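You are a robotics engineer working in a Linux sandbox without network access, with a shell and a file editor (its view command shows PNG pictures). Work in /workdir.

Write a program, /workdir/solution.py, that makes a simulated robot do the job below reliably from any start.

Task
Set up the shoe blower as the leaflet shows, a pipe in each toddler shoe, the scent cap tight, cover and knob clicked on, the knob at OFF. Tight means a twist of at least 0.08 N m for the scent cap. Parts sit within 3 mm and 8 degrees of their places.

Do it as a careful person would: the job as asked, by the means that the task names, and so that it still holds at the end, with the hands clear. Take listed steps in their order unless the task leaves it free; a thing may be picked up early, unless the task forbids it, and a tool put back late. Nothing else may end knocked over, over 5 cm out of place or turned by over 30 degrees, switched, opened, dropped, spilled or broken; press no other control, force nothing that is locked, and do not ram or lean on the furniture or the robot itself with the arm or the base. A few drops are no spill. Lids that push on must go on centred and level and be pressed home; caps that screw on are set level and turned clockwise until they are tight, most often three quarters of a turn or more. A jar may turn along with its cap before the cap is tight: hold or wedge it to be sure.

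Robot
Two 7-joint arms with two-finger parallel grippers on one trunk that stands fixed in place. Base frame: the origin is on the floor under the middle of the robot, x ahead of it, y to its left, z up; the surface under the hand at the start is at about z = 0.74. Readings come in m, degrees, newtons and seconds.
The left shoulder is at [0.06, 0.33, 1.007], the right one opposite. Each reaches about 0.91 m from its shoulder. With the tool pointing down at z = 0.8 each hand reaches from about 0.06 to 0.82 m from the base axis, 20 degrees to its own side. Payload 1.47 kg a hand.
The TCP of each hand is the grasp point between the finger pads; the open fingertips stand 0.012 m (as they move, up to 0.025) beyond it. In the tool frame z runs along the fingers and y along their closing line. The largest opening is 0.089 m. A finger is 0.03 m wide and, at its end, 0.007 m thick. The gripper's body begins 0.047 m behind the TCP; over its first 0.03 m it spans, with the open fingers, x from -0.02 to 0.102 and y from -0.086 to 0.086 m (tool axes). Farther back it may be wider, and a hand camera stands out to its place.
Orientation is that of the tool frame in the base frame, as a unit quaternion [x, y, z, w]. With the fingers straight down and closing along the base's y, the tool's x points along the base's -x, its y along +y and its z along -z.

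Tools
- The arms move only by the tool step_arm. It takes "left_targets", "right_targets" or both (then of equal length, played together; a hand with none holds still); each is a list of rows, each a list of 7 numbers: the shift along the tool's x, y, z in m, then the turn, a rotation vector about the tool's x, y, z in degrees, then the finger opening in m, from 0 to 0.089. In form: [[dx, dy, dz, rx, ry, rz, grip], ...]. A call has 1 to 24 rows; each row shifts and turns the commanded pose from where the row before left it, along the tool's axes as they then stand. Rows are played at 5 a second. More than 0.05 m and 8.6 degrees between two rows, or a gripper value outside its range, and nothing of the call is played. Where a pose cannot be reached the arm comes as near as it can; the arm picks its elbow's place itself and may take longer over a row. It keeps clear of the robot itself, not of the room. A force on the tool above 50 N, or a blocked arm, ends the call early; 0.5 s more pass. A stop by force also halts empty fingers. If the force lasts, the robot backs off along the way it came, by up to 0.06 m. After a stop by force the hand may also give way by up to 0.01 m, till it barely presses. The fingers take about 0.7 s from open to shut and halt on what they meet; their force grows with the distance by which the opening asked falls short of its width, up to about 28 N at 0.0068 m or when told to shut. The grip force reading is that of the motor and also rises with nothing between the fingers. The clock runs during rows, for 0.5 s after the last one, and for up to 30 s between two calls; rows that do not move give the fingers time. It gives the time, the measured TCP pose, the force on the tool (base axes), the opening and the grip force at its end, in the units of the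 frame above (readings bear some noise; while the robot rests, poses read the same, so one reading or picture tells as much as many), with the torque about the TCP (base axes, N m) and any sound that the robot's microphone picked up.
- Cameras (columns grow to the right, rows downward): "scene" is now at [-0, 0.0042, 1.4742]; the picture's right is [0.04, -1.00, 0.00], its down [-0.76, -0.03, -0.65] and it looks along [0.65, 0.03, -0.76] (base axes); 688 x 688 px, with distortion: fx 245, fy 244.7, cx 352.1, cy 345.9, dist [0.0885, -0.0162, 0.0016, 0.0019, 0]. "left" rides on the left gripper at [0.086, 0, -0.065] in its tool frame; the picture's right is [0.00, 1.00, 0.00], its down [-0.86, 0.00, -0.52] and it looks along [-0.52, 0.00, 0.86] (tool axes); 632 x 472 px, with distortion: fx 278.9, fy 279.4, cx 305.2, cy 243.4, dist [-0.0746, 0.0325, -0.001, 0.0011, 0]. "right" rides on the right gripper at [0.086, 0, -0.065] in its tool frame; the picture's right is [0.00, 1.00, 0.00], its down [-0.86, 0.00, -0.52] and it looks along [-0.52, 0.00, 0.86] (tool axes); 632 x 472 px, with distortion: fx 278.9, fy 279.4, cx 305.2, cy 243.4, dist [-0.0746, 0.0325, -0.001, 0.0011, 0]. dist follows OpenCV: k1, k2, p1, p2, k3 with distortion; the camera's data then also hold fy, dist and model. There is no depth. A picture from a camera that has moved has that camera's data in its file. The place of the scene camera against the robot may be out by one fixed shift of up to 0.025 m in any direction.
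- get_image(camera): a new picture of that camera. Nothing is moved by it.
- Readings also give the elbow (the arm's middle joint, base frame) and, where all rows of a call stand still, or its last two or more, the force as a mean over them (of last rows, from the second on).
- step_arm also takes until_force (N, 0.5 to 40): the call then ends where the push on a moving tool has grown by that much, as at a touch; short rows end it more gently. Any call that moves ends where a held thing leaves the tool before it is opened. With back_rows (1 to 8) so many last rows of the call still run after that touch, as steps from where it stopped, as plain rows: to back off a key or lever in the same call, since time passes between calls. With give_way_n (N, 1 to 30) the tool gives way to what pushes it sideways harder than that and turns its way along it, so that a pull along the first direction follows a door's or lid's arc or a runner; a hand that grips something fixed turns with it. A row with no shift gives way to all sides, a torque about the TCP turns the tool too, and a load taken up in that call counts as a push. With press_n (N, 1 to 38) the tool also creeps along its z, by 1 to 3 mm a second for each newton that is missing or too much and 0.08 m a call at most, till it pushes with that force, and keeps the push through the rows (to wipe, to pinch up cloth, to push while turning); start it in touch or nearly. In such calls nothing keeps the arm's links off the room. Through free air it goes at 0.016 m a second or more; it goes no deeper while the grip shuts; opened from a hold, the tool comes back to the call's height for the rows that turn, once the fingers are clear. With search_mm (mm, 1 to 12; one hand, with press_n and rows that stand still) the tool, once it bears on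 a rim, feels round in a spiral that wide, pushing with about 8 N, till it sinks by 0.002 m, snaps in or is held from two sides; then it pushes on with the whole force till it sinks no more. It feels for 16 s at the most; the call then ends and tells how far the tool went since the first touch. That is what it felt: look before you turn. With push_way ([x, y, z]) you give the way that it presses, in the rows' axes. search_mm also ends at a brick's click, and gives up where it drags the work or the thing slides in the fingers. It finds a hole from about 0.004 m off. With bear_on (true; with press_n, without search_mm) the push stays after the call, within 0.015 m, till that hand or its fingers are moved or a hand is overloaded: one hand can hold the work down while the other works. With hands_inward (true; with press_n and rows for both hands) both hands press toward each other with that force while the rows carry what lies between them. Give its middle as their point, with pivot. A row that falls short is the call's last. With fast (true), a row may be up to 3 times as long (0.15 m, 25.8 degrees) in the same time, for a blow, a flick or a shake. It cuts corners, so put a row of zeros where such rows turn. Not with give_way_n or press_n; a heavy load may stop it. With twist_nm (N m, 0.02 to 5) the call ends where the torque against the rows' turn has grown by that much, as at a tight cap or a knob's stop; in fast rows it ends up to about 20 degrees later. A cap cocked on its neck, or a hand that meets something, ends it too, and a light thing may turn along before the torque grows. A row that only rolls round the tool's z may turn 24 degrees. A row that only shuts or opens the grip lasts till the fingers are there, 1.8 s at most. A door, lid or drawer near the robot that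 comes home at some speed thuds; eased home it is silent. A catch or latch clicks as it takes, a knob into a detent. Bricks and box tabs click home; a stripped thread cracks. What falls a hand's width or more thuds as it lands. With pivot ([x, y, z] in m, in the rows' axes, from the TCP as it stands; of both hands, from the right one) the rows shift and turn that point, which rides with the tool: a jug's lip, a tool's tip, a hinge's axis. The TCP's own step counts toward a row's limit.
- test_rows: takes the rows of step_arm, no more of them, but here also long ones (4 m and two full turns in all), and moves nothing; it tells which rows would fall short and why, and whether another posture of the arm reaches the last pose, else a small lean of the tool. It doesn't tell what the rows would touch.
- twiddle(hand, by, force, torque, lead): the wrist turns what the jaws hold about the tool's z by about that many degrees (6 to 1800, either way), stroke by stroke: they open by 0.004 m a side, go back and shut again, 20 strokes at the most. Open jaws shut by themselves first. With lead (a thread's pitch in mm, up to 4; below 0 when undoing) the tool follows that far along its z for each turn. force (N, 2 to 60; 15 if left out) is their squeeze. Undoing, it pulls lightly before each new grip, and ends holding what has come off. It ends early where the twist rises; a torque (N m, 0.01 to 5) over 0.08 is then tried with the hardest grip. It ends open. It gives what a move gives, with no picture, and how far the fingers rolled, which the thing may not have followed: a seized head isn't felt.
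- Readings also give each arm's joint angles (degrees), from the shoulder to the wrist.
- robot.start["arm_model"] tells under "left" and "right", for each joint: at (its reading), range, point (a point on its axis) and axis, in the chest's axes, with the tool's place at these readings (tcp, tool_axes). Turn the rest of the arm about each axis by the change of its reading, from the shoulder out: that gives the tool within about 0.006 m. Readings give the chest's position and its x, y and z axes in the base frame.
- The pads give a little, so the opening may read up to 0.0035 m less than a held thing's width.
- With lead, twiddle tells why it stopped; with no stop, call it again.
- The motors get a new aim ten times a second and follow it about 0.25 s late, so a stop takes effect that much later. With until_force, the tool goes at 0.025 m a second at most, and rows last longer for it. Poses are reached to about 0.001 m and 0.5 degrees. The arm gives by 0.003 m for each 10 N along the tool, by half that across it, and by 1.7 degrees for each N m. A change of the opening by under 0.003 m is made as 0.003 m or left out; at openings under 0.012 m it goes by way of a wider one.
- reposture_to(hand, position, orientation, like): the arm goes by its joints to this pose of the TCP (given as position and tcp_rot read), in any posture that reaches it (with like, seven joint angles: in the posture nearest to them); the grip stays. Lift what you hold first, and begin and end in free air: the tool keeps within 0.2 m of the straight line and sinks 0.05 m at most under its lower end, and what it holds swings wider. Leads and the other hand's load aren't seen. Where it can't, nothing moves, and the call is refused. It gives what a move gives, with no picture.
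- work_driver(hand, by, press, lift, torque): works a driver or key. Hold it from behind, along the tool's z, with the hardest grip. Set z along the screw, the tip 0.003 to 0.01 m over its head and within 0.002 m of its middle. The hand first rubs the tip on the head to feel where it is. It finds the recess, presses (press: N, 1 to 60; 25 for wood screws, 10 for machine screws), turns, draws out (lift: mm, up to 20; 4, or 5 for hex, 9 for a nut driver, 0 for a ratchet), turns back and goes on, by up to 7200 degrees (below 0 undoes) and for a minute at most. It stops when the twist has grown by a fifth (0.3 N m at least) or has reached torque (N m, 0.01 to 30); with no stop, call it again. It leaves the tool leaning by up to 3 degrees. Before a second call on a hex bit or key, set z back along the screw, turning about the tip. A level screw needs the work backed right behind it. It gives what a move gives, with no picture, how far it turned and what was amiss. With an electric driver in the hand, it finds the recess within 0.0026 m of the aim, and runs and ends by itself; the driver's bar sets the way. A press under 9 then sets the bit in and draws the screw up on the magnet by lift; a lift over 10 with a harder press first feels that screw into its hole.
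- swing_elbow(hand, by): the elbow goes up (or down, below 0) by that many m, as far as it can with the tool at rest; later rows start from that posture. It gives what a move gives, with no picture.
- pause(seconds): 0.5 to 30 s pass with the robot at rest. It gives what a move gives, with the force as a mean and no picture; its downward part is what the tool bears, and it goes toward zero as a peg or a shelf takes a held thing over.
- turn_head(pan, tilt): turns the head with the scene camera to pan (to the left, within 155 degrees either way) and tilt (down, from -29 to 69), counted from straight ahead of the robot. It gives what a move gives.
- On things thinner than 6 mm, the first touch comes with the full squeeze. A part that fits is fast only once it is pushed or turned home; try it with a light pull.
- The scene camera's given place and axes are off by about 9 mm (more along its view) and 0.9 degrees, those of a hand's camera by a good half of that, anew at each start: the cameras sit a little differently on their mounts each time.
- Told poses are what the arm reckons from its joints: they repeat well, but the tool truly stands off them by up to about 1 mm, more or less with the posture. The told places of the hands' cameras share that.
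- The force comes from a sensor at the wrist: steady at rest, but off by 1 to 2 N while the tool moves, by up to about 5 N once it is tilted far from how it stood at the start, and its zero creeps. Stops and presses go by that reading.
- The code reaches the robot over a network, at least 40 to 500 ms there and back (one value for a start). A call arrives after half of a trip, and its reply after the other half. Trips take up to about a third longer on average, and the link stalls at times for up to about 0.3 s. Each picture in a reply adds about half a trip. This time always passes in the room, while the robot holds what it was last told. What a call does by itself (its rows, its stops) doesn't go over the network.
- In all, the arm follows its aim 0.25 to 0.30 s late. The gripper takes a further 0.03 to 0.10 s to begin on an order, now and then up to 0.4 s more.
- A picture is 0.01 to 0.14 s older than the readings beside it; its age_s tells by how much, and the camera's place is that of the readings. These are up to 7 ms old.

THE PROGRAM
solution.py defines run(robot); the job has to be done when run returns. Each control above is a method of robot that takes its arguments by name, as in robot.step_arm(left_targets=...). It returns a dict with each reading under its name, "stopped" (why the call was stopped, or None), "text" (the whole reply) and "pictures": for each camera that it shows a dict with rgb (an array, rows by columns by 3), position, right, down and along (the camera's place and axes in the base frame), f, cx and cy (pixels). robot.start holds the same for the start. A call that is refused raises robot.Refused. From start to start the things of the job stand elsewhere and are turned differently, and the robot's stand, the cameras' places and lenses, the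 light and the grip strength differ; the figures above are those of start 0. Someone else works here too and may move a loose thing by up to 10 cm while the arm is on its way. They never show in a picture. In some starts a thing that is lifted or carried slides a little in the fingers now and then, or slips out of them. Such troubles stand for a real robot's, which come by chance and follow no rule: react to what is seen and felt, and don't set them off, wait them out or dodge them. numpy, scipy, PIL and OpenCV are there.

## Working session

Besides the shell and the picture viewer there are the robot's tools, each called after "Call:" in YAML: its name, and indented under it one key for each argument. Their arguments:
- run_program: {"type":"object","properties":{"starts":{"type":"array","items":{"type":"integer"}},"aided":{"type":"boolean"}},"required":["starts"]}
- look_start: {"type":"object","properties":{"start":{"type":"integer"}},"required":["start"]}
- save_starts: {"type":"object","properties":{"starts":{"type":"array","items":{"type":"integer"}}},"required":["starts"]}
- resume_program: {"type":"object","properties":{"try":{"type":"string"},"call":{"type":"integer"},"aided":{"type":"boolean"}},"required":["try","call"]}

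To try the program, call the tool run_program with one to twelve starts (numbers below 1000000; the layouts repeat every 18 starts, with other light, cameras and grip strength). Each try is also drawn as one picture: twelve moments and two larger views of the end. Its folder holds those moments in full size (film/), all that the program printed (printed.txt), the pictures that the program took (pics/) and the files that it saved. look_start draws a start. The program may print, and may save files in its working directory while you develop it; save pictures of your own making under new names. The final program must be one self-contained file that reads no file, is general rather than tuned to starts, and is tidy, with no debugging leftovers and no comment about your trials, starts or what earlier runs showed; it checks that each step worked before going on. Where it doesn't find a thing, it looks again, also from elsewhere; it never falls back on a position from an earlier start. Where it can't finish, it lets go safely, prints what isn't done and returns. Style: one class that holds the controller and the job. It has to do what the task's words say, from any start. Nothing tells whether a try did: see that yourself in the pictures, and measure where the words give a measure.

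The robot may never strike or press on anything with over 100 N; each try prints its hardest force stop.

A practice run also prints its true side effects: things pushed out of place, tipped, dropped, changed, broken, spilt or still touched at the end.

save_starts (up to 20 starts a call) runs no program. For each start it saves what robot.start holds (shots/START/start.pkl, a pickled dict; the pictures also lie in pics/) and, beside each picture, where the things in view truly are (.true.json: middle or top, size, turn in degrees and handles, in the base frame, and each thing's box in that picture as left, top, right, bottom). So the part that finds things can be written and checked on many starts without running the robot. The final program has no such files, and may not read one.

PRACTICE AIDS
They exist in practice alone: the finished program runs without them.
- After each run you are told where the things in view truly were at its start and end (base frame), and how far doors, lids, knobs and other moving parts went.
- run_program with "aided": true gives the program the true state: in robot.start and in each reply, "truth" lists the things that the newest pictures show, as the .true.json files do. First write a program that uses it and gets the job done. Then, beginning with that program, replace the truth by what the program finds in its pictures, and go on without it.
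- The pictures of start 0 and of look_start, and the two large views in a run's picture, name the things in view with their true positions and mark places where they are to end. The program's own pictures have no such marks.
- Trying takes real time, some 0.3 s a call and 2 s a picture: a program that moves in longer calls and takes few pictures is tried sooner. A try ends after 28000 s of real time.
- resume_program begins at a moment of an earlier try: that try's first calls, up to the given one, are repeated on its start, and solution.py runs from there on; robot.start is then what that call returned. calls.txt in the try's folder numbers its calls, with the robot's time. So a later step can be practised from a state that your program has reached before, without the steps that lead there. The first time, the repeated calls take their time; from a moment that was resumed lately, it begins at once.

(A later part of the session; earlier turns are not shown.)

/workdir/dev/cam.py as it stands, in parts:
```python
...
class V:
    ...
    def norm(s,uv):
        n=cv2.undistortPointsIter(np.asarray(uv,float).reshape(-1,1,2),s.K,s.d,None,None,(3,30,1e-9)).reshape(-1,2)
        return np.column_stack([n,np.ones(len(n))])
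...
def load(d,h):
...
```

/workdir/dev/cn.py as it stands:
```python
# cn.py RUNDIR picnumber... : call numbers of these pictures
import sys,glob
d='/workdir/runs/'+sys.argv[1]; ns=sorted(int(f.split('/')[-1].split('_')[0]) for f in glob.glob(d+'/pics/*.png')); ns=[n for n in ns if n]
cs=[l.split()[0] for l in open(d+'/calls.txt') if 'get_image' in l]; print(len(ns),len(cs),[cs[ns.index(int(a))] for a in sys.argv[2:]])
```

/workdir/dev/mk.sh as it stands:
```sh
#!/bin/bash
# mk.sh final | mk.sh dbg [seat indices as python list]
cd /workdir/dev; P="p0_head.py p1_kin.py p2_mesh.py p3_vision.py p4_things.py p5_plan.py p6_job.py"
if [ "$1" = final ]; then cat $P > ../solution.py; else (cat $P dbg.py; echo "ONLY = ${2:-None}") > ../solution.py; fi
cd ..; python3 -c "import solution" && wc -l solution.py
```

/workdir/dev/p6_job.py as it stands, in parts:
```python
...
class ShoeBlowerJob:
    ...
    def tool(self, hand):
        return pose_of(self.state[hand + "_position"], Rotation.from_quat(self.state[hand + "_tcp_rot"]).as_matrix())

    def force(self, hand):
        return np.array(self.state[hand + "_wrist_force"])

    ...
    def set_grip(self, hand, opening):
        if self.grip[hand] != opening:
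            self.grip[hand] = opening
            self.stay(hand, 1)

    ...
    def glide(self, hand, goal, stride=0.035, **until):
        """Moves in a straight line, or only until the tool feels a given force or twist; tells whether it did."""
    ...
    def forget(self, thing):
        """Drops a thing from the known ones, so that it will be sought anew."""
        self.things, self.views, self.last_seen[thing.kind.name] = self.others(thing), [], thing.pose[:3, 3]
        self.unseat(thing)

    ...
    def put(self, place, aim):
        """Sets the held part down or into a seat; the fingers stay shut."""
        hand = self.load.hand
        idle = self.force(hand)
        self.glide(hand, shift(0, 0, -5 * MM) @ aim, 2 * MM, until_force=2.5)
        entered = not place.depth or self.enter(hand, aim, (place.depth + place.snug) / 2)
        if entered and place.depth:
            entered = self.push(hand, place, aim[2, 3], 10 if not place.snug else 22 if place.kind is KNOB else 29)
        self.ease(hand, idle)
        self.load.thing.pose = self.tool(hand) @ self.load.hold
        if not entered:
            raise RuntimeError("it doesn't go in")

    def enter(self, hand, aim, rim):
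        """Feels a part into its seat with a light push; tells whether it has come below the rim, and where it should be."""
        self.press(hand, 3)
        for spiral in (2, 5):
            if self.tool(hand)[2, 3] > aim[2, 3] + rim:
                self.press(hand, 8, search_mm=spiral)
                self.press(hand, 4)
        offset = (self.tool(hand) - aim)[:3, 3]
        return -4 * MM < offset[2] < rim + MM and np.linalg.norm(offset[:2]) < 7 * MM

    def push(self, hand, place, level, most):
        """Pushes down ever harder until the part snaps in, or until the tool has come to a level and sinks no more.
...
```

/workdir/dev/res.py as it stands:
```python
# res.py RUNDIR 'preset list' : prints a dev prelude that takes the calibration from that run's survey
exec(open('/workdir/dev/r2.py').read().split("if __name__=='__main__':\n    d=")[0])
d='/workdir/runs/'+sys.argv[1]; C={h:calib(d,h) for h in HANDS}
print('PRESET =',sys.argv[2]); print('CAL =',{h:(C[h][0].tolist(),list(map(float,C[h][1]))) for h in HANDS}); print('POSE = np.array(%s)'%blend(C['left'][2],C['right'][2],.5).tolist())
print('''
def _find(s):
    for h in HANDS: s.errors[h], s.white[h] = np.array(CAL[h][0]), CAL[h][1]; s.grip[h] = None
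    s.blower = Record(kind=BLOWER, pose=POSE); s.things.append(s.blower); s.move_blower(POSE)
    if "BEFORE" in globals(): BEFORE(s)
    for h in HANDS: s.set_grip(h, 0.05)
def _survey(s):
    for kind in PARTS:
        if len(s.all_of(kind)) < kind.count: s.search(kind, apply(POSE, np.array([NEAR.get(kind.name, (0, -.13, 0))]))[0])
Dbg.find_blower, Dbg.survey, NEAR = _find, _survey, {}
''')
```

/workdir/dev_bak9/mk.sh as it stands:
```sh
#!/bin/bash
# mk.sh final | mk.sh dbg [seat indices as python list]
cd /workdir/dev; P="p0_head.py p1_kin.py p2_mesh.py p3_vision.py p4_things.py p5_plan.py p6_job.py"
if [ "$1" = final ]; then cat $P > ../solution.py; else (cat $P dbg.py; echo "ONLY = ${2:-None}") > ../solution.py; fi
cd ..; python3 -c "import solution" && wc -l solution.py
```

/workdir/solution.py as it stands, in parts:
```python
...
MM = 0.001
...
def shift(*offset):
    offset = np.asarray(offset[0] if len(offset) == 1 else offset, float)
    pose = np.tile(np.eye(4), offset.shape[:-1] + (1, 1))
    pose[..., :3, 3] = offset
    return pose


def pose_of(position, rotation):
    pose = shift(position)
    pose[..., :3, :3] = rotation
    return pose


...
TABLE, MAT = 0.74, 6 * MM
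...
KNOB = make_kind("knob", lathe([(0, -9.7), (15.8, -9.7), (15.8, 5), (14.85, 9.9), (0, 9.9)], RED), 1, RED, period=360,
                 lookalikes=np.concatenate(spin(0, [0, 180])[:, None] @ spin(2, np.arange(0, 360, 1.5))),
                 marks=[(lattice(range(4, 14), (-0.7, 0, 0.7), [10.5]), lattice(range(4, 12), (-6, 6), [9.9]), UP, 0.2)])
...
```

```bash
cd /workdir && cut -c1-150 runs/034_start141/log.txt | grep -v "fit held\|changed by" | head -120
```

```text
/workdir/runs/034_start141
1477   2   SEARCH riser (0.2 -130.0 0.0)
1530  31   FOUND (30.7 -171.8 60.0) t90 0.57 T(-0.5 0.3 1.0) t90/90 p9
1530  31   SEARCH pipe (0.2 -130.0 0.0)
1539  35   FOUND (9.2 -97.1 55.3) t106 0.48 T(-0.5 -0.6 0.3) t106/106 p10
1539  35 PLAN riser R 7.9 w30 (30.7 -171.8 60.0) l17>18 h-40 -> seat (0.2 -150.0 70.0) l80>90 h-89 cpu2
1553  39     fit pick p11 0.68 g0 (0.5 -0.3 0.0) 1.1 T(0.0 -0.0 1.0) t90/90
1556  43     fit pick p12 0.71 g0 (0.4 -0.2 0.0) 0.1 T(0.5 -0.2 1.0) t90/90
1590  73   put (-0.2 0.7 -0.0) 0.5
1601  84     fit exam p17 0.78 g0 (0.4 1.0 1.7) 89.9 T(-0.4 0.8 0.8) t0/180
1601  84   HOME riser 0.5 0.8 0.1
1601  84 PLAN pipe L 7.0 w21 (-8.2 150.0 121.7) l75>-87 h-179 -> station (-320.0 -29.0 13.9) l14>-179 h-90 cpu13
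1622  89     fit pick p18 0.18 g0 (-0.1 0.4 -0.0) 0.4 T(-1.2 0.7 0.6) t9/9
pipe: it isn't where it was
1640  99     fit exam p20 0.77 g0 (-0.0 0.1 -0.1) 0.1 T(-0.5 1.0 0.7) t0/180
1640  99   HOME riser 0.5 0.7 0.0
1645 103     fit exam p21 0.42 g2 (-0.4 0.0 1.5) 0.7 T(-0.2 0.7 1.5) t1/0
1645 103   HOME blue shoe 0.3 0.0 0.1
1645 103   SEARCH pipe (-8.3 150.4 121.7)
1665 113   FOUND (-7.5 148.8 121.9) t9 0.32 T(0.1 0.7 0.5) t10/9 p24
1665 113   NOTHOME pipe 55.6 -66.4 106.8
1665 113 PLAN pipe L 7.4 w21 (-7.5 148.8 121.9) l73>-88 h178 -> station (-320.0 -29.0 13.9) l14>-179 h-90 cpu15
1690 120     fit pick p25 0.20 g0 (-0.5 1.5 -0.1) 0.6 T(-0.4 1.9 0.4) t10/9
pipe: it isn't where it was
1707 129     fit exam p27 0.78 g0 (0.0 -0.0 0.0) 0.0 T(-0.5 0.9 0.7) t0/180
1707 129   HOME riser 0.5 0.7 0.0
1712 133     fit exam p28 0.41 g2 (-0.2 0.1 1.5) 0.6 T(-0.2 0.7 1.5) t1/0
1712 133   HOME blue shoe 0.3 0.0 0.2
1712 133   SEARCH pipe (-8.0 150.3 121.8)
1731 143   FOUND (-7.4 148.6 121.8) t9 0.31 T(0.1 0.6 0.5) t10/9 p31
1731 143   NOTHOME pipe 55.6 -66.4 106.8
1731 143 PLAN pipe L 8.0 w21 (-7.4 148.6 121.8) l76>-73 h-166 -> station (-320.0 -29.0 13.9) l21>134 h-93 cpu15
1755 149     fit pick p32 0.20 g0 (-0.2 1.1 -0.1) 0.0 T(-0.1 1.7 0.4) t10/9
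pipe: it isn't where it was
1771 158     fit exam p34 0.78 g0 (0.0 0.0 0.0) 0.0 T(-0.5 1.0 0.7) t0/180
1771 158   HOME riser 0.5 0.7 0.1
1776 162     fit exam p35 0.42 g2 (-0.3 0.3 1.5) 0.8 T(-0.2 0.7 1.5) t1/0
1776 162   HOME blue shoe 0.3 0.0 0.1
1776 162   SEARCH pipe (-7.6 149.7 121.8)
1795 172   FOUND (-7.6 148.7 121.8) t10 0.32 T(0.1 0.8 0.4) t10/9 p38
1795 172   NOTHOME pipe 55.6 -66.4 106.8
1795 172 PLAN pipe L 8.1 w21 (-7.6 148.7 121.8) l70>-103 h164 -> station (-297.6 -54.9 13.9) l21>-179 h-131 cpu14
1817 177     fit pick p39 0.22 g0 (-0.4 1.3 -0.0) 0.7 T(-0.4 1.7 0.3) t10/9
pipe: it isn't where it was
1833 186     fit exam p41 0.77 g0 (-0.0 -0.0 -0.0) 0.0 T(-0.5 0.9 0.7) t0/180
1833 186   HOME riser 0.5 0.7 0.0
1837 190     fit exam p42 0.41 g2 (-0.2 0.1 1.5) 0.7 T(-0.2 0.7 1.5) t1/0
1837 190   HOME blue shoe 0.3 0.0 0.2
1837 190   SEARCH pipe (-8.0 149.9 121.8)
1856 200   FOUND (-7.5 148.8 122.0) t9 0.32 T(0.0 0.9 0.6) t10/9 p45
1856 200   NOTHOME pipe 55.6 -66.4 106.8
1856 200 PLAN pipe L 8.2 w21 (-7.5 148.8 122.0) l72>-88 h-1 -> station (-320.0 -29.0 13.9) l14>179 h90 cpu14
1879 207     fit pick p46 0.22 g0 (-0.2 2.5 -0.1) 1.6 T(-0.1 4.3 0.5) t10/9
pipe: it isn't where it was
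1895 217     fit exam p48 0.77 g0 (-0.1 0.1 -0.0) 0.0 T(-0.6 1.0 0.7) t0/180
1895 217   HOME riser 0.5 0.7 0.1
1901 221     fit exam p49 0.43 g2 (-0.1 0.2 1.5) 0.6 T(-0.2 0.8 1.5) t1/0
1901 221   HOME blue shoe 0.2 0.0 0.2
1901 221   SEARCH pipe (-7.8 151.3 121.9)
1922 231   FOUND (-7.2 148.6 122.0) t9 0.31 T(0.3 0.4 0.6) t10/9 p52
1922 231   NOTHOME pipe 55.6 -66.4 106.8
1922 231 PLAN pipe L 8.3 w21 (-7.2 148.6 122.0) l71>-104 h164 -> station (-297.6 -54.9 13.9) l21>-179 h-131 cpu14
1942 234     fit pick p53 0.20 g0 (-0.5 1.2 -0.0) 0.7 T(-0.2 1.2 0.6) t10/9
pipe: it isn't where it was
1962 244     fit exam p55 0.78 g0 (0.1 -0.0 0.1) 0.0 T(-0.5 1.0 0.7) t0/180
1962 244   HOME riser 0.5 0.7 0.0
1967 248     fit exam p56 0.40 g2 (-0.3 0.0 1.6) 0.6 T(-0.2 0.7 1.6) t1/0
1967 248   HOME blue shoe 0.3 0.0 0.2
1967 248   SEARCH pipe (-7.7 149.8 122.0)
1986 258   FOUND (-7.6 148.9 122.2) t10 0.31 T(0.2 1.0 0.6) t10/9 p59
1986 258   NOTHOME pipe 55.6 -66.4 106.8
1986 258 PLAN pipe L 8.4 w21 (-7.6 148.9 122.2) l72>-87 h-1 -> station (-320.0 -29.0 13.9) l14>179 h90 cpu14
2007 264     fit pick p60 0.21 g0 (-1.1 2.4 -0.1) 1.3 T(-0.9 4.1 0.5) t10/9
pipe: it isn't where it was
2023 274     fit exam p62 0.77 g0 (-0.1 0.0 -0.1) 0.0 T(-0.6 1.0 0.7) t0/180
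2023 274   HOME riser 0.6 0.7 0.1
2028 278     fit exam p63 0.44 g2 (-0.2 0.2 1.5) 0.6 T(-0.2 0.8 1.5) t1/0
2028 278   HOME blue shoe 0.2 0.0 0.3
2028 278   SEARCH pipe (-8.7 151.2 122.1)
2049 288   FOUND (-7.4 148.7 121.8) t9 0.31 T(0.2 0.5 0.4) t10/9 p66
2049 288   NOTHOME pipe 55.6 -66.4 106.8
2049 288 PLAN pipe L 8.7 w21 (-7.4 148.7 121.8) l76>-73 h-166 -> station (-320.0 -29.0 13.9) l21>134 h-93 cpu13
2070 293     fit pick p67 0.23 g0 (-0.4 0.7 -0.1) 1.1 T(-0.2 1.8 0.3) t10/9
2075 297     fit pick p68 0.22 g0 (-0.2 -0.2 -0.1) 0.4 T(-0.4 1.4 0.2) t10/9
pipe: it isn't where it was
2091 305     fit exam p70 0.78 g0 (0.1 -0.1 0.0) 0.0 T(-0.5 1.0 0.7) t0/180
2091 305   HOME riser 0.5 0.7 0.0
2096 309     fit exam p71 0.40 g2 (-0.3 -0.0 1.6) 0.6 T(-0.2 0.7 1.5) t1/0
2096 309   HOME blue shoe 0.3 0.0 0.2
2096 309   SEARCH pipe (-8.0 149.1 121.6)
2115 319   FOUND (-5.1 132.7 129.0) t29 0.45 T(0.3 1.3 0.4) t29/28 p74
2115 319   NOTHOME pipe 55.6 -66.4 106.8
2115 319 PLAN pipe L 7.8 w21 (-5.1 132.7 129.0) l37>-36 h-75 -> station (-320.0 -29.0 13.9) l35>180 h0 cpu14
2136 324     fit pick p75 0.36 g0 (0.2 -0.8 0.1) 0.1 T(0.5 0.5 0.4) t29/28
2140 329     fit pick p76 0.34 g0 (-0.1 0.6 0.0) 0.5 T(0.4 0.9 0.5) t29/28
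2170 355   put (-0.2 -0.5 -0.2) 0.4
2180 365     fit exam p81 0.56 g0 (-0.6 0.0 -0.0) 3.2 T(0.4 1.0 0.1) t92/91
2180 365   NOTHOME pipe 55.6 -66.4 106.8
2180 365   NOTHOME pipe 55.6 -66.4 106.8
2180 365 PLAN pipe L 9.5 w21 (-8.1 55.0 121.7) l75>-87 h-179 -> station (-320.0 131.0 13.9) l14>-179 h-90 cpu12
2206 378     fit pick p82 0.24 g0 (-0.4 0.0 -0.0) 0.1 T(-1.3 1.0 0.6) t9/10
2210 383     fit pick p83 0.25 g0 (0.2 -0.2 -0.0) 0.0 T(-1.1 0.8 0.6) t9/10
2222 395     RISER p85 ['0.67']
2222 395     REFUSED reposture_to it found no way there; nothing moved
2240 411   put (0.1 -0.0 0.8) 0.2
2252 420     fit exam p89 0.48 g0 (-1.0 -0.4 -1.4) 3.3 T(0.1 0.1 0.2) t92/91
2252 420   NOTHOME pipe 55.6 -66.4 106.8
2252 420   NOTHOME pipe 55.6 -66.4 106.8
2252 420 PLAN pipe L 9.4 w21 (-7.9 -55.0 121.7) l75>-87 h-179 -> station (-337.6 -214.9 13.9) l14>135 h-135 cpu6
2266 428     fit pick p90 0.30 g0 (0.6 0.3 -0.1) 0.9 T(-0.2 0.8 0.6) t9/9
2270 433     fit pick p91 0.29 g0 (0.0 0.0 -0.0) 0.2 T(-0.2 0.9 0.6) t9/9
2283 446     RISER p93 ['0.75']
2299 460   put (-0.2 -0.5 -0.6) 0.4
2312 471     fit exam p97 0.51 g0 (-1.5 0.6 -2.7) 0.6 T(-0.3 0.2 -2.3) t91/91
2312 471   NOTHOME pipe 55.6 -66.4 106.8
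2312 471   NOTHOME pipe 55.6 -66.4 106.8
2312 471 PLAN pipe L 10.8 w21 (9.2 -97.1 55.3) l51>-93 h87 -> station (0.2 -150.0 120.0) l54>45 h45 cpu3
2325 479     fit pick p98 0.56 g1 (-0.4 5.1 -0.0) 1.6 T(-0.1 1.3 0.2) t106/106
pipe: it has moved
2340 486     fit exam p100 0.73 g0 (-0.1 -0.0 -0.1) 0.0 T(-0.6 1.0 0.6) t0/180
```

```bash
cd /workdir && cut -c1-150 runs/034_start141/log.txt | grep -v "fit held\|changed by" | tail -n +121 | grep -v "fit exam\|  HOME riser\|HOME blue"
```

```text
2345 490   SEARCH pipe (8.8 -92.0 55.3)
2363 499   FOUND (8.3 -94.2 56.6) t106 0.59 T(-0.9 -0.6 1.1) t106/106 p104
2363 499   NOTHOME pipe 244.7 -65.1 106.6
2363 499 PLAN pipe L 8.5 w21 (8.3 -94.2 56.6) l41>-91 h-92 -> seat (-0.2 150.0 120.0) l65>90 h-89 cpu3
2378 506     fit pick p105 0.36 g0 (1.6 3.5 -0.0) 1.1 T(1.3 2.1 1.1) t106/106
2382 511     fit pick p106 0.33 g0 (0.2 -0.0 -0.1) 0.5 T(1.2 2.5 1.0) t106/106
2414 543     ! step {'press_n': 8, 'search_mm': 2} it sank and bears again, or is held from two  
2421 543     SPIRAL [[0.0016, 0.0011, -0.0273]]
2422 544   put (1.2 0.8 -13.5) 8.6
pipe: it doesn't go in
2436 556     SLIP held p110 (12.1 -3.9 -5.8) (-2.0 7.9 -8.0) T(1.4 0.9 0.3) t81/82
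2450 570   put (0.0 -0.2 -1.6) 0.1
2482 592   SEARCH red shoe (-104.5 137.6 20.1)
2508 607   FOUND (-116.3 138.7 6.0) t0 0.40 T(-0.5 0.7 0.0) t0/0 p122
2508 607   NOTHOME red shoe 13.1 0.0 19.5
2508 607 PLAN red shoe L 3.1 w44 (-116.3 138.7 6.0) l0>161 h160 -> seat (-123.2 149.8 6.0) l0>-179 h-179 cpu1
2519 613     fit pick p123 0.43 g0 (-0.4 -0.3 0.0) 0.1 T(-0.9 0.4 0.0) t0/0
2522 617     fit pick p124 0.38 g0 (0.0 -0.1 0.0) 0.1 T(-0.9 0.3 0.0) t0/0
2547 641   put (0.3 -0.4 0.4) 0.3
2555 649   HOME red shoe 0.2 0.0 0.4
2555 649   NOTHOME pipe 473.7 -108.8 92.4
2555 649 PLAN pipe R 7.9 w21 (-260.0 -251.3 12.9) l37>-90 h-91 -> seat (-0.2 150.0 120.0) l54>90 h-89 cpu3
2569 656     fit pick p130 0.32 g0 (-0.5 -1.3 0.1) 0.6 T(0.3 -1.2 0.4) t92/91
2571 659     fit pick p131 0.32 g0 (0.1 -0.2 0.1) 0.3 T(0.3 -1.2 0.4) t92/91
2608 690   put (-1.6 -0.2 -4.0) 1.1
2620 699   HOME pipe 1.0 -0.1 2.2
2620 699 PLAN pipe R 10.5 w21 (-321.0 130.6 13.4) l37>176 h0 -> station (-0.1 55.0 120.0) l54>-44 h-44 cpu7
2638 707     fit pick p137 0.58 g0 (-1.5 0.7 -0.0) 0.9 T(-0.8 0.3 0.2) t92/91
2642 712     fit pick p138 0.56 g0 (0.2 0.1 0.0) 0.0 T(-0.6 0.4 0.2) t92/91
2679 745   put (-2.3 -0.6 -4.7) 1.5
2691 754   NOTHOME pipe 6.7 0.9 45.8
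2691 754   NOTHOME pipe 6.7 0.9 45.8
2691 754 PLAN pipe L 3.1 w21 (-4.6 49.3 122.6) l8>56 h-134 -> seat (-0.1 55.0 120.0) l0>-179 h-179 cpu0
2699 761     fit pick p144 0.44 g0 (0.5 -0.7 -0.0) 1.1 T(-0.7 -0.0 1.1) t8/8
2702 765     fit pick p145 0.42 g0 (0.2 0.0 -0.0) 0.0 T(-0.5 -0.0 1.1) t8/8
2714 775     RISER p147 ['0.57']
2736 793   put (-1.1 0.7 0.5) 0.8
2744 800   HOME pipe 0.9 -0.7 1.5
2744 800 PLAN pipe R 10.8 w21 (-320.9 -29.4 14.0) l36>176 h1 -> station (0.1 -55.0 120.0) l54>-44 h-44 cpu4
2759 807     fit pick p152 0.61 g0 (-1.0 -0.2 0.0) 0.0 T(-0.6 0.8 0.1) t92/91
2761 810     fit pick p153 0.59 g0 (0.2 -0.1 0.0) 0.1 T(-0.5 0.7 0.1) t92/91
2798 844   put (-0.7 0.3 -2.3) 1.2
2809 853   NOTHOME pipe 4.2 0.6 45.0
2809 853   NOTHOME pipe 4.2 0.6 45.0
2809 853 PLAN pipe R 3.1 w21 (-7.5 -59.1 122.3) l16>100 h-134 -> seat (0.1 -55.0 120.0) l14>90 h-179 cpu0
2814 856     fit pick p159 0.46 g0 (0.5 -2.0 0.0) 0.5 T(-0.8 -0.3 0.8) t10/9
2819 861     fit pick p160 0.48 g0 (-0.2 -0.2 0.0) 0.0 T(-0.9 -0.4 0.8) t10/9
2832 874     RISER p162 ['0.52']
2860 897   put (-0.2 -0.8 1.0) 0.8
2868 904   HOME pipe 2.2 1.5 1.7
2868 904 PLAN pipe R 11.2 w21 (-339.1 -214.7 10.9) l35>133 h-44 -> station (0.2 -150.0 120.0) l54>-44 h-44 cpu1
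2880 910     fit pick p167 0.58 g0 (-0.3 0.2 -0.0) 0.2 T(-0.6 0.5 -2.3) t91/91
2884 914     fit pick p168 0.51 g0 (0.2 -0.1 0.0) 0.1 T(-0.4 0.5 -2.3) t91/91
2918 943   put (-1.3 0.5 -4.2) 1.1
2928 952   NOTHOME pipe 5.1 -0.1 46.2
2928 952   NOTHOME pipe 5.1 -0.1 46.2
2928 952 PLAN pipe R 3.1 w21 (-6.0 -154.7 121.6) l8>45 h-133 -> seat (0.2 -150.0 120.0) l0>-179 h-179 cpu0
2934 957     fit pick p174 0.53 g0 (0.7 -1.8 0.0) 0.2 T(-0.4 -0.4 -0.2) t9/8
2938 962     fit pick p175 0.52 g0 (-0.1 -0.3 0.0) 0.1 T(-0.5 -0.8 -0.1) t9/8
2949 972     RISER p177 ['0.56']
2971 990   put (0.3 0.5 0.4) 0.4
2979 997   HOME pipe 0.8 1.2 2.3
2997 1009   HOME red shoe 0.9 0.0 0.7
3026 1028   HOME red shoe 1.2 0.0 0.3
3036 1035   HOME pipe 1.0 -0.2 2.5
3041 1040   HOME pipe 1.2 0.1 1.7
3041 1040   HOME pipe 1.4 -0.2 2.4
3041 1040   HOME pipe 2.6 0.6 4.3
The shoe blower is set up.
3046 1041 END cpu 259 mem 257
```

```bash
cd /workdir && for r in "680 690" "735 745" "934 943" "535 544" "787 793"; do set -- $r; awk -v a=$1 -v b=$2 '$1+0>=a && $1+0<=b' runs/034_start141/moves.txt | cut -c1-175; echo; done; cat runs/0{19,20,21}_*/log.txt | awk '/PLAN/{k=$4; st=($0 ~ /-> seat|120.0\)/)} /  put/{ if(k=="pipe" && st) print $4,$5,$6,$7}' | tr -d '()' | sort -k3 -n | awk '{printf "%s ",$3}'
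```

```text
682 2596 step r  (-84.3 126.7 116.2) F (0.1 1.0 1.3) M [-0.26, -0.07, 0.07] w21.2   
683 2600 step r {'until_force': 2.5} (-84.4 127.3 96.4) F (0.0 0.7 1.5) M [-0.26, -0.09, 0.05] w21.2  the force on the tool changed by as much as w 
684 2601 step r {'press_n': 3} (-84.3 127.3 95.9) F (-1.0 0.3 3.5) M [-0.23, -0.25, 0.01] w21.2   
685 2603 step r {'press_n': 7} (-84.5 127.4 95.1) F (-0.1 0.5 6.0) M [-0.19, -0.43, 0.07] w21.2   
686 2605 step r {'press_n': 10} (-84.8 127.6 92.2) F (-1.0 0.0 8.2) M [-0.17, -0.51, 0.02] w21.2   
687 2606 step r  (-85.7 126.7 91.9) F (-0.4 0.9 6.3) M [-0.13, -0.45, 0.08] w21.2   
688 2607 step r  (-84.7 127.4 92.1) F (-0.2 0.7 6.2) M [-0.13, -0.43, 0.09] w21.2   
689 2608 step r  (-85.3 126.9 92.1) F (0.0 1.0 5.4) M [-0.15, -0.36, 0.12] w21.2   
690 2608 step r  (-85.9 126.9 92.6) F (0.1 0.6 4.3) M [-0.14, -0.29, 0.09] w21.2   

737 2668 step r  (-74.9 10.9 115.8) F (-0.7 0.3 1.3) M [0.14, 0.21, -0.02] w21.2   
738 2671 step r {'until_force': 2.5} (-75.3 10.9 95.7) F (-1.1 0.1 2.5) M [0.23, 0.19, 0.02] w21.2  the force on the tool changed by as much as w 
739 2673 step r {'press_n': 3} (-75.3 11.0 95.7) F (-1.0 0.1 2.5) M [0.24, 0.22, 0.01] w21.2   
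740 2674 step r {'press_n': 7} (-75.2 11.2 94.0) F (-0.7 0.3 5.3) M [0.38, 0.03, 0.03] w21.2   
741 2676 step r {'press_n': 10} (-75.4 11.1 91.1) F (-2.4 -0.7 8.4) M [0.42, -0.1, -0.02] w21.2   
742 2677 step r  (-75.4 11.0 90.8) F (-1.0 0.0 6.2) M [0.38, -0.05, 0.01] w21.2   
743 2678 step r  (-75.7 10.8 91.1) F (-1.0 0.2 5.3) M [0.33, 0.0, 0.03] w21.2   
744 2679 step r  (-76.3 10.7 91.3) F (-0.9 0.3 4.9) M [0.33, 0.03, 0.02] w21.2   
745 2680 step r  (-77.0 10.2 91.4) F (-0.6 0.6 4.6) M [0.31, 0.09, 0.01] w21.2   

936 2907 step r  (-73.8 -196.6 116.1) F (-0.9 0.9 1.8) M [0.15, 0.24, -0.06] w21.2   
937 2908 step r  (-73.9 -196.1 115.9) F (-0.8 0.3 2.1) M [0.21, 0.26, -0.01] w21.2   
938 2911 step r {'until_force': 2.5} (-73.8 -195.8 96.6) F (-1.6 0.1 2.8) M [0.22, 0.19, 0.01] w21.2  the force on the tool changed by as much as w 
939 2913 step r {'press_n': 3} (-73.8 -195.7 96.6) F (-1.2 0.4 2.5) M [0.2, 0.2, -0.02] w21.2   
940 2915 step r {'press_n': 7} (-73.9 -196.0 94.7) F (-1.6 0.1 6.1) M [0.37, 0.02, 0.01] w21.2   
941 2916 step r {'press_n': 10} (-74.3 -196.2 91.9) F (-1.7 0.3 8.0) M [0.43, -0.1, 0.01] w21.2   
942 2917 step r  (-74.7 -196.4 92.1) F (-1.0 0.6 6.5) M [0.37, -0.05, 0.0] w21.2   
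943 2918 step r  (-75.2 -196.1 92.2) F (-0.9 0.4 5.0) M [0.29, 0.04, -0.02] w21.2   

537 2409 step l  (-84.1 124.0 114.0) F (-0.9 2.4 3.1) M [-0.65, -0.03, -0.08] w20.0   
538 2410 step l  (-84.5 122.7 112.2) F (-1.5 1.7 2.8) M [-0.56, -0.05, -0.17] w20.0   
539 2410 step l  (-83.0 123.8 113.6) F (-1.2 1.8 2.6) M [-0.55, -0.04, -0.13] w20.0   
540 2411 step l  (-84.1 123.6 113.4) F (-1.1 1.8 2.8) M [-0.59, -0.04, -0.13] w20.0   
541 2413 step l {'until_force': 2.5} (-84.1 123.8 111.2) F (-0.7 1.8 3.2) M [-0.53, -0.06, -0.06] w20.0  the force on the tool changed by as much as w 
542 2414 step l {'press_n': 3} (-84.3 123.7 111.6) F (-0.8 1.6 2.5) M [-0.52, -0.02, -0.08] w20.0   
543 2421 step l {'press_n': 8, 'search_mm': 2} (-82.3 124.3 79.5) F (-0.6 1.6 5.9) M [-0.54, 0.06, -0.14] w20.0  it sank and bears again, or is held from two  
544 2423 step l {'press_n': 4} (-82.9 124.3 80.3) F (-1.5 1.8 4.3) M [-0.53, 0.04, -0.15] w20.0   

787 2725 step l  (-27.8 56.2 157.1) F (-1.4 2.1 2.1) M [-0.34, -0.2, 0.02] w20.9   
788 2726 step l  (-28.2 55.4 156.7) F (-1.8 2.1 2.2) M [-0.35, -0.26, 0.02] w20.9   
789 2729 step l {'until_force': 2.5} (-27.2 55.2 138.2) F (-1.8 2.2 3.3) M [-0.34, -0.28, 0.02] w20.9  the force on the tool changed by as much as w 
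790 2731 step l {'press_n': 3} (-27.2 55.2 138.2) F (-1.8 2.1 2.8) M [-0.34, -0.28, 0.02] w20.9   
791 2732 step l {'press_n': 7} (-27.1 54.8 137.7) F (-3.5 2.8 7.2) M [-0.28, -0.29, 0.05] w20.9   
792 2734 step l {'press_n': 10} (-27.3 54.9 137.5) F (-3.6 2.4 10.3) M [-0.24, -0.35, 0.05] w20.9   
793 2736 step l {'press_n': np.float64(2.7000000000000006)} (-28.9 56.3 137.6) F (-1.6 2.1 3.3) M [-0.35, -0.27, 0.02] w20.9   

-14.1 -6.6 -5.2 -3.9 -3.7 -3.6 -3.6 -2.4 -2.2 -2.0 -1.9 -1.8 -1.7 -1.7 -1.6 -1.6 -1.4 -1.3 -1.3 -1.3 -1.2 -1.1 -1.1 -1.1 -1.1 -1.0 -1.0 -1.0 -1.0 -1.0 -1.0 -0.9 -0.9 -0.9 -0.8 -0.8 -0.8 -0.8 -0.7 -0.7 -0.7 -0.6 -0.6 -0.5 -0.5 -0.5 -0.4 -0.4 -0.4 -0.4 -0.4 -0.4 -0.3 -0.3 -0.2 -0.2 -0.2 -0.2 -0.1 -0.1 -0.1 -0.1 -0.0 0.0 -0.0 0.1 0.1 0.2 0.2 0.3 0.4 0.4 0.5 0.7 0.8 1.3 1.7 6.8 
```

```bash
cd /workdir && for x in "032_start139 1028 1042" "032_start140 1178 1196" "031_start134 1090 1114" "023_start110 1149 1166" "023_start112 971 994"; do set -- $x; c=$(python3 dev/cn.py $1 $2 $3 | tr -d "[]',"); set -- $1 $c; echo $1; awk -v a=$4 -v b=$5 '$1+0>=a && $1+0<=b {if(p) printf "%s:%.1f ", substr($4,1,4), $2-p; p=$2}' runs/$1/calls.txt; echo; done
```

```text
032_start139
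step:1.3 step:1.0 step:0.9 step:3.6 step:2.1 step:1.0 step:1.6 step:1.1 repo:2.9 step:1.2 step:1.0 step:0.9 paus:1.3 get_:0.3 
032_start140
step:1.3 step:1.6 step:2.0 step:5.2 step:2.0 step:1.0 step:1.1 step:1.0 step:1.6 step:1.3 repo:2.1 repo:2.1 step:1.3 step:1.0 step:1.0 step:1.0 paus:1.3 get_:0.3 
031_start134
step:1.3 step:1.2 step:1.7 step:2.2 step:8.0 step:2.1 step:2.1 step:2.0 step:2.1 step:2.1 step:1.1 step:1.2 step:1.1 step:1.6 step:1.4 repo:3.3 step:5.8 step:1.4 step:1.7 repo:2.8 repo:3.3 paus:1.4 get_:0.4 
023_start110
step:1.1 step:3.5 step:1.9 step:0.9 step:1.6 step:0.9 repo:1.0 repo:1.4 repo:1.4 repo:1.4 repo:1.4 repo:0.9 step:1.3 step:0.9 step:1.0 paus:1.3 get_:0.2 
023_start112
step:1.4 step:1.1 step:1.9 step:2.1 step:17.4 step:2.1 step:8.9 step:2.1 step:1.0 step:1.1 step:1.0 step:1.3 step:1.7 step:1.2 repo:2.9 step:5.8 step:1.3 step:1.8 repo:2.6 repo:2.5 paus:1.4 get_:0.2 
```

```bash
cd /workdir && python3 - <<'E'
p='dev/p6_job.py'; s=open(p).read()
def rep(old,new):
    global s
    assert s.count(old)==1, old; s=s.replace(old,new)
rep('''        """Sets the held part down or into a seat; the fingers stay shut."""
        hand = self.load.hand
        idle = self.force(hand)
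''','''        """Sets the held part down or into a seat; the fingers stay shut.

        A part that is held far from the seat's axis turns in the fingers under a push, so it gets a lighter one.
        """
        hand = self.load.hand
        idle, lever = self.force(hand), np.linalg.norm((aim - place.pose)[:2, 3])
''')
rep('''(place.depth + place.snug) / 2)
        if entered and place.depth:
            entered = self.push(hand, place, aim[2, 3], 10 if not place.snug else 22 if place.kind is KNOB else 29)
''','''(place.depth + place.snug) / 2, 4 * MM + 0.06 * lever)
        if entered and place.depth:
            most = 0.3 / max(lever, 0.03) if not place.snug else 22 if place.kind is KNOB else 29
            entered = self.push(hand, place, aim[2, 3], most)
''')
rep("def enter(self, hand, aim, rim):","def enter(self, hand, aim, rim, give):")
rep("return -4 * MM < offset[2] < rim + MM","return -give < offset[2] < rim + MM")
open(p,'w').write(s)
E
dev/mk.sh dbg && python3 dev/res.py 032_start141 '[i for i in range(16)]' > dev/pre141b.py && cat dev/pre141b.py >> solution.py && cat >> solution.py <<'E'
def BEFORE(s):
    s.grip["right"] = 0.0; T = s.tool("right"); s.glide("right", shift(0, 0, .05) @ T)
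    s.glide("right", pose_of((0.42, -0.15, T[2, 3] + .05), T[:3, :3])); s.glide("right", pose_of((0.42, -0.15, TABLE), T[:3, :3]), .01, until_force=2.5)
    s.set_grip("right", .06); s.glide("right", shift(0, 0, .08) @ s.tool("right"))
    s.forget(s.seats[8].part); s.last_seen["pipe"] = np.array([.42, -.15, TABLE])
NEAR = {"riser": (0, -.15, 0), "pipe": (-.25, -.22, 0)}
E
```

```text
2118 solution.py
```

Call:
resume_program:
  try: "032_start141"
  call: 1117
  aided: true

```text
start 141: the program ran to its end; ended at 1784 s after 224 calls; force stops 0; side effects: none; picture: runs/035_start141/film.png
truly, at the start (base frame, m): riser tube middle [0.603, -0.205, 0.773], turned -90.0 degrees; air pipe middle [0.709, -0.205, 0.789], turned -90.0 degrees; riser tube middle [0.603, -0.263, 0.773], turned -90.0 degrees; air pipe middle [0.709, -0.263, 0.789], turned -90.0 degrees; riser tube middle [0.603, -0.321, 0.773], turned -90.0 degrees; air pipe middle [0.709, -0.321, 0.789], turned -90.0 degrees; riser tube middle [0.509, -0.384, 0.773], turned 76.0 degrees; air pipe middle [0.747, -0.453, 0.754], turned 37.0 degrees; air filter middle [0.563, -0.362, 0.77], turned -90.0 degrees; scent cartridge middle [0.54, -0.205, 0.769], turned -90.0 degrees; red toddler shoe middle [0.495, 0.402, 0.778], turned -86.0 degrees; red toddler shoe middle [0.675, 0.402, 0.778], turned -92.0 degrees; blue toddler shoe middle [0.585, 0.41, 0.778], turned -93.0 degrees; blue toddler shoe middle [0.799, 0.475, 0.778], turned -145.0 degrees; filter cover middle [0.44, -0.321, 0.761], turned 115.0 degrees; scent cap middle [0.483, -0.222, 0.763], turned -156.0 degrees
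truly, at the end (base frame, m): riser tube middle [0.661, 0.218, 0.811], turned -126.0 degrees; air pipe middle [0.619, 0.014, 0.824], turned -91.0 degrees; riser tube middle [0.661, 0.013, 0.811], turned -70.0 degrees; air pipe middle [0.619, 0.123, 0.824], turned -89.0 degrees; riser tube middle [0.661, -0.082, 0.811], turned 31.0 degrees; air pipe middle [0.619, 0.218, 0.824], turned -90.0 degrees; riser tube middle [0.661, 0.123, 0.811], turned 29.0 degrees; air pipe middle [0.619, -0.081, 0.824], turned -91.0 degrees; red toddler shoe middle [0.539, 0.219, 0.776], turned 180.0 degrees; red toddler shoe middle [0.539, 0.123, 0.776], turned -180.0 degrees; blue toddler shoe middle [0.54, -0.082, 0.776], turned 180.0 degrees; blue toddler shoe middle [0.538, 0.013, 0.776], turned 180.0 degrees; filter cover middle [0.724, 0.193, 0.819], turned 90.0 degrees; scent cap middle [0.724, 0.048, 0.816], turned 133.0 degrees; timer knob middle [0.724, -0.072, 0.796], turned -89.0 degrees; draining board middle [0.63, 0.406, 0.744], turned -90.0 degrees
```

```bash
cd /workdir && cut -c1-150 runs/035_start141/log.txt | grep -v "fit held\|changed by" | head -90
```

```text
/workdir/runs/035_start141
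1467   7   SEARCH riser (0.2 -150.0 0.0)
1524  36   FOUND (10.2 -158.6 82.7) t28 0.61 T(-0.0 -0.6 0.7) t28/29 p9
1524  36   SEARCH pipe (-249.7 -220.3 0.0)
1533  40   FOUND (-224.4 -184.7 13.4) t90 0.48 T(-0.4 -0.9 -0.4) t90/91 p10
1533  40 PLAN riser R 3.3 w30 (10.2 -158.6 82.7) l14>99 h-11 -> seat (0.2 -150.0 70.0) l20>105 h105 cpu1
1548  47     fit pick p11 0.73 g0 (-0.1 0.1 0.0) 1.6 T(-0.2 -0.5 0.7) t28/29
1553  53     fit pick p12 0.73 g0 (0.3 0.1 0.1) 0.7 T(0.1 -0.4 0.7) t28/29
1564  63     REFUSED reposture_to it found no way there; nothing moved
1601  79     SPIRAL [[-0.0003, -0.0002, -0.0001]]
1608  85   put (-0.5 -0.1 -0.4) 0.3
1617  92     fit exam p17 0.72 g0 (0.5 1.3 -0.4) 104.9 T(-0.6 0.7 0.7) t0/0
1617  92   HOME riser 0.7 0.7 0.0
1617  92 PLAN pipe R 7.3 w21 (-224.4 -184.7 13.4) l35>-87 h-90 -> seat (0.2 -150.0 120.0) l54>90 h-89 cpu0
1624  98     fit pick p18 0.40 g0 (0.6 -0.5 0.1) 0.5 T(-0.1 -1.0 -0.3) t90/91
1629 104     fit pick p19 0.37 g0 (-0.2 0.0 0.0) 0.1 T(-0.2 -1.1 -0.3) t90/91
1659 134     ! step {'press_n': 8, 'search_mm': 2} it sank and bears again, or is held from two  
1663 134     SPIRAL [[0.0001, -0.0006, -0.0126]]
1666 136   put (1.1 0.1 4.9) 4.2
1675 144     fit exam p24 0.50 g1 (4.3 -3.6 -9.1) 7.3 T(-0.6 -0.7 -0.4) t5/5
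1675 144   NOTHOME pipe 12.0 -1.1 13.5
1675 144   NOTHOME pipe 12.0 -1.1 13.5
1675 144 PLAN pipe R 3.1 w21 (3.6 -153.7 120.6) l5>142 h178 -> seat (0.2 -150.0 120.0) l0>-179 h-179 cpu0
1681 150     fit pick p25 0.48 g0 (-0.7 0.3 0.0) 0.2 T(-1.3 -0.3 -0.4) t5/5
1685 155     fit pick p26 0.48 g0 (-0.1 -0.1 0.0) 0.0 T(-1.4 -0.3 -0.3) t5/5
1691 160   SLIDE
1706 172   put (-1.6 -1.3 -1.7) 1.1
1714 179     fit exam p30 0.52 g0 (-6.5 0.4 3.8) 8.4 T(-1.1 -0.8 1.7) t9/10
1714 179   HOME pipe 1.0 1.2 1.2
1732 191     fit exam p32 0.37 g2 (-1.0 0.9 1.6) 1.2 T(-0.9 0.3 1.6) t1/0
1732 191   HOME red shoe 0.8 0.0 0.1
1753 204     fit exam p34 0.38 g2 (-0.4 0.0 1.6) 0.8 T(-1.0 0.9 1.6) t1/0
1753 204   HOME blue shoe 0.1 0.0 0.1
1764 210     fit exam p35 0.40 g2 (-0.6 -1.6 1.3) 1.4 T(-0.7 -0.0 1.3) t1/0
1764 210   HOME red shoe 1.2 0.0 0.2
1774 217     fit exam p36 0.37 g2 (-1.7 1.0 1.6) 1.8 T(-0.6 1.0 1.6) t2/0
1774 217   HOME blue shoe 1.5 0.0 0.3
1774 217     fit exam p36 0.29 g0 (-0.3 -1.9 0.0) 3.6 T(-0.6 1.1 0.0) t11/9
1774 217   HOME pipe 1.9 0.0 3.6
1779 222     fit exam p37 0.37 g0 (-0.6 -1.3 0.3) 2.2 T(-0.5 0.3 -0.0) t11/10
1779 222   HOME pipe 1.5 0.3 2.2
1779 222     fit exam p37 0.50 g0 (0.1 -0.6 -0.0) 1.8 T(-0.1 0.8 0.2) t10/9
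1779 222   HOME pipe 0.6 -0.0 1.8
1779 222     fit exam p37 0.41 g0 (-0.1 1.0 -0.7) 1.4 T(-0.4 0.8 0.3) t10/10
1779 222   HOME pipe 0.8 0.5 2.2
The shoe blower is set up.
1783 223 END cpu 29 mem 259
```

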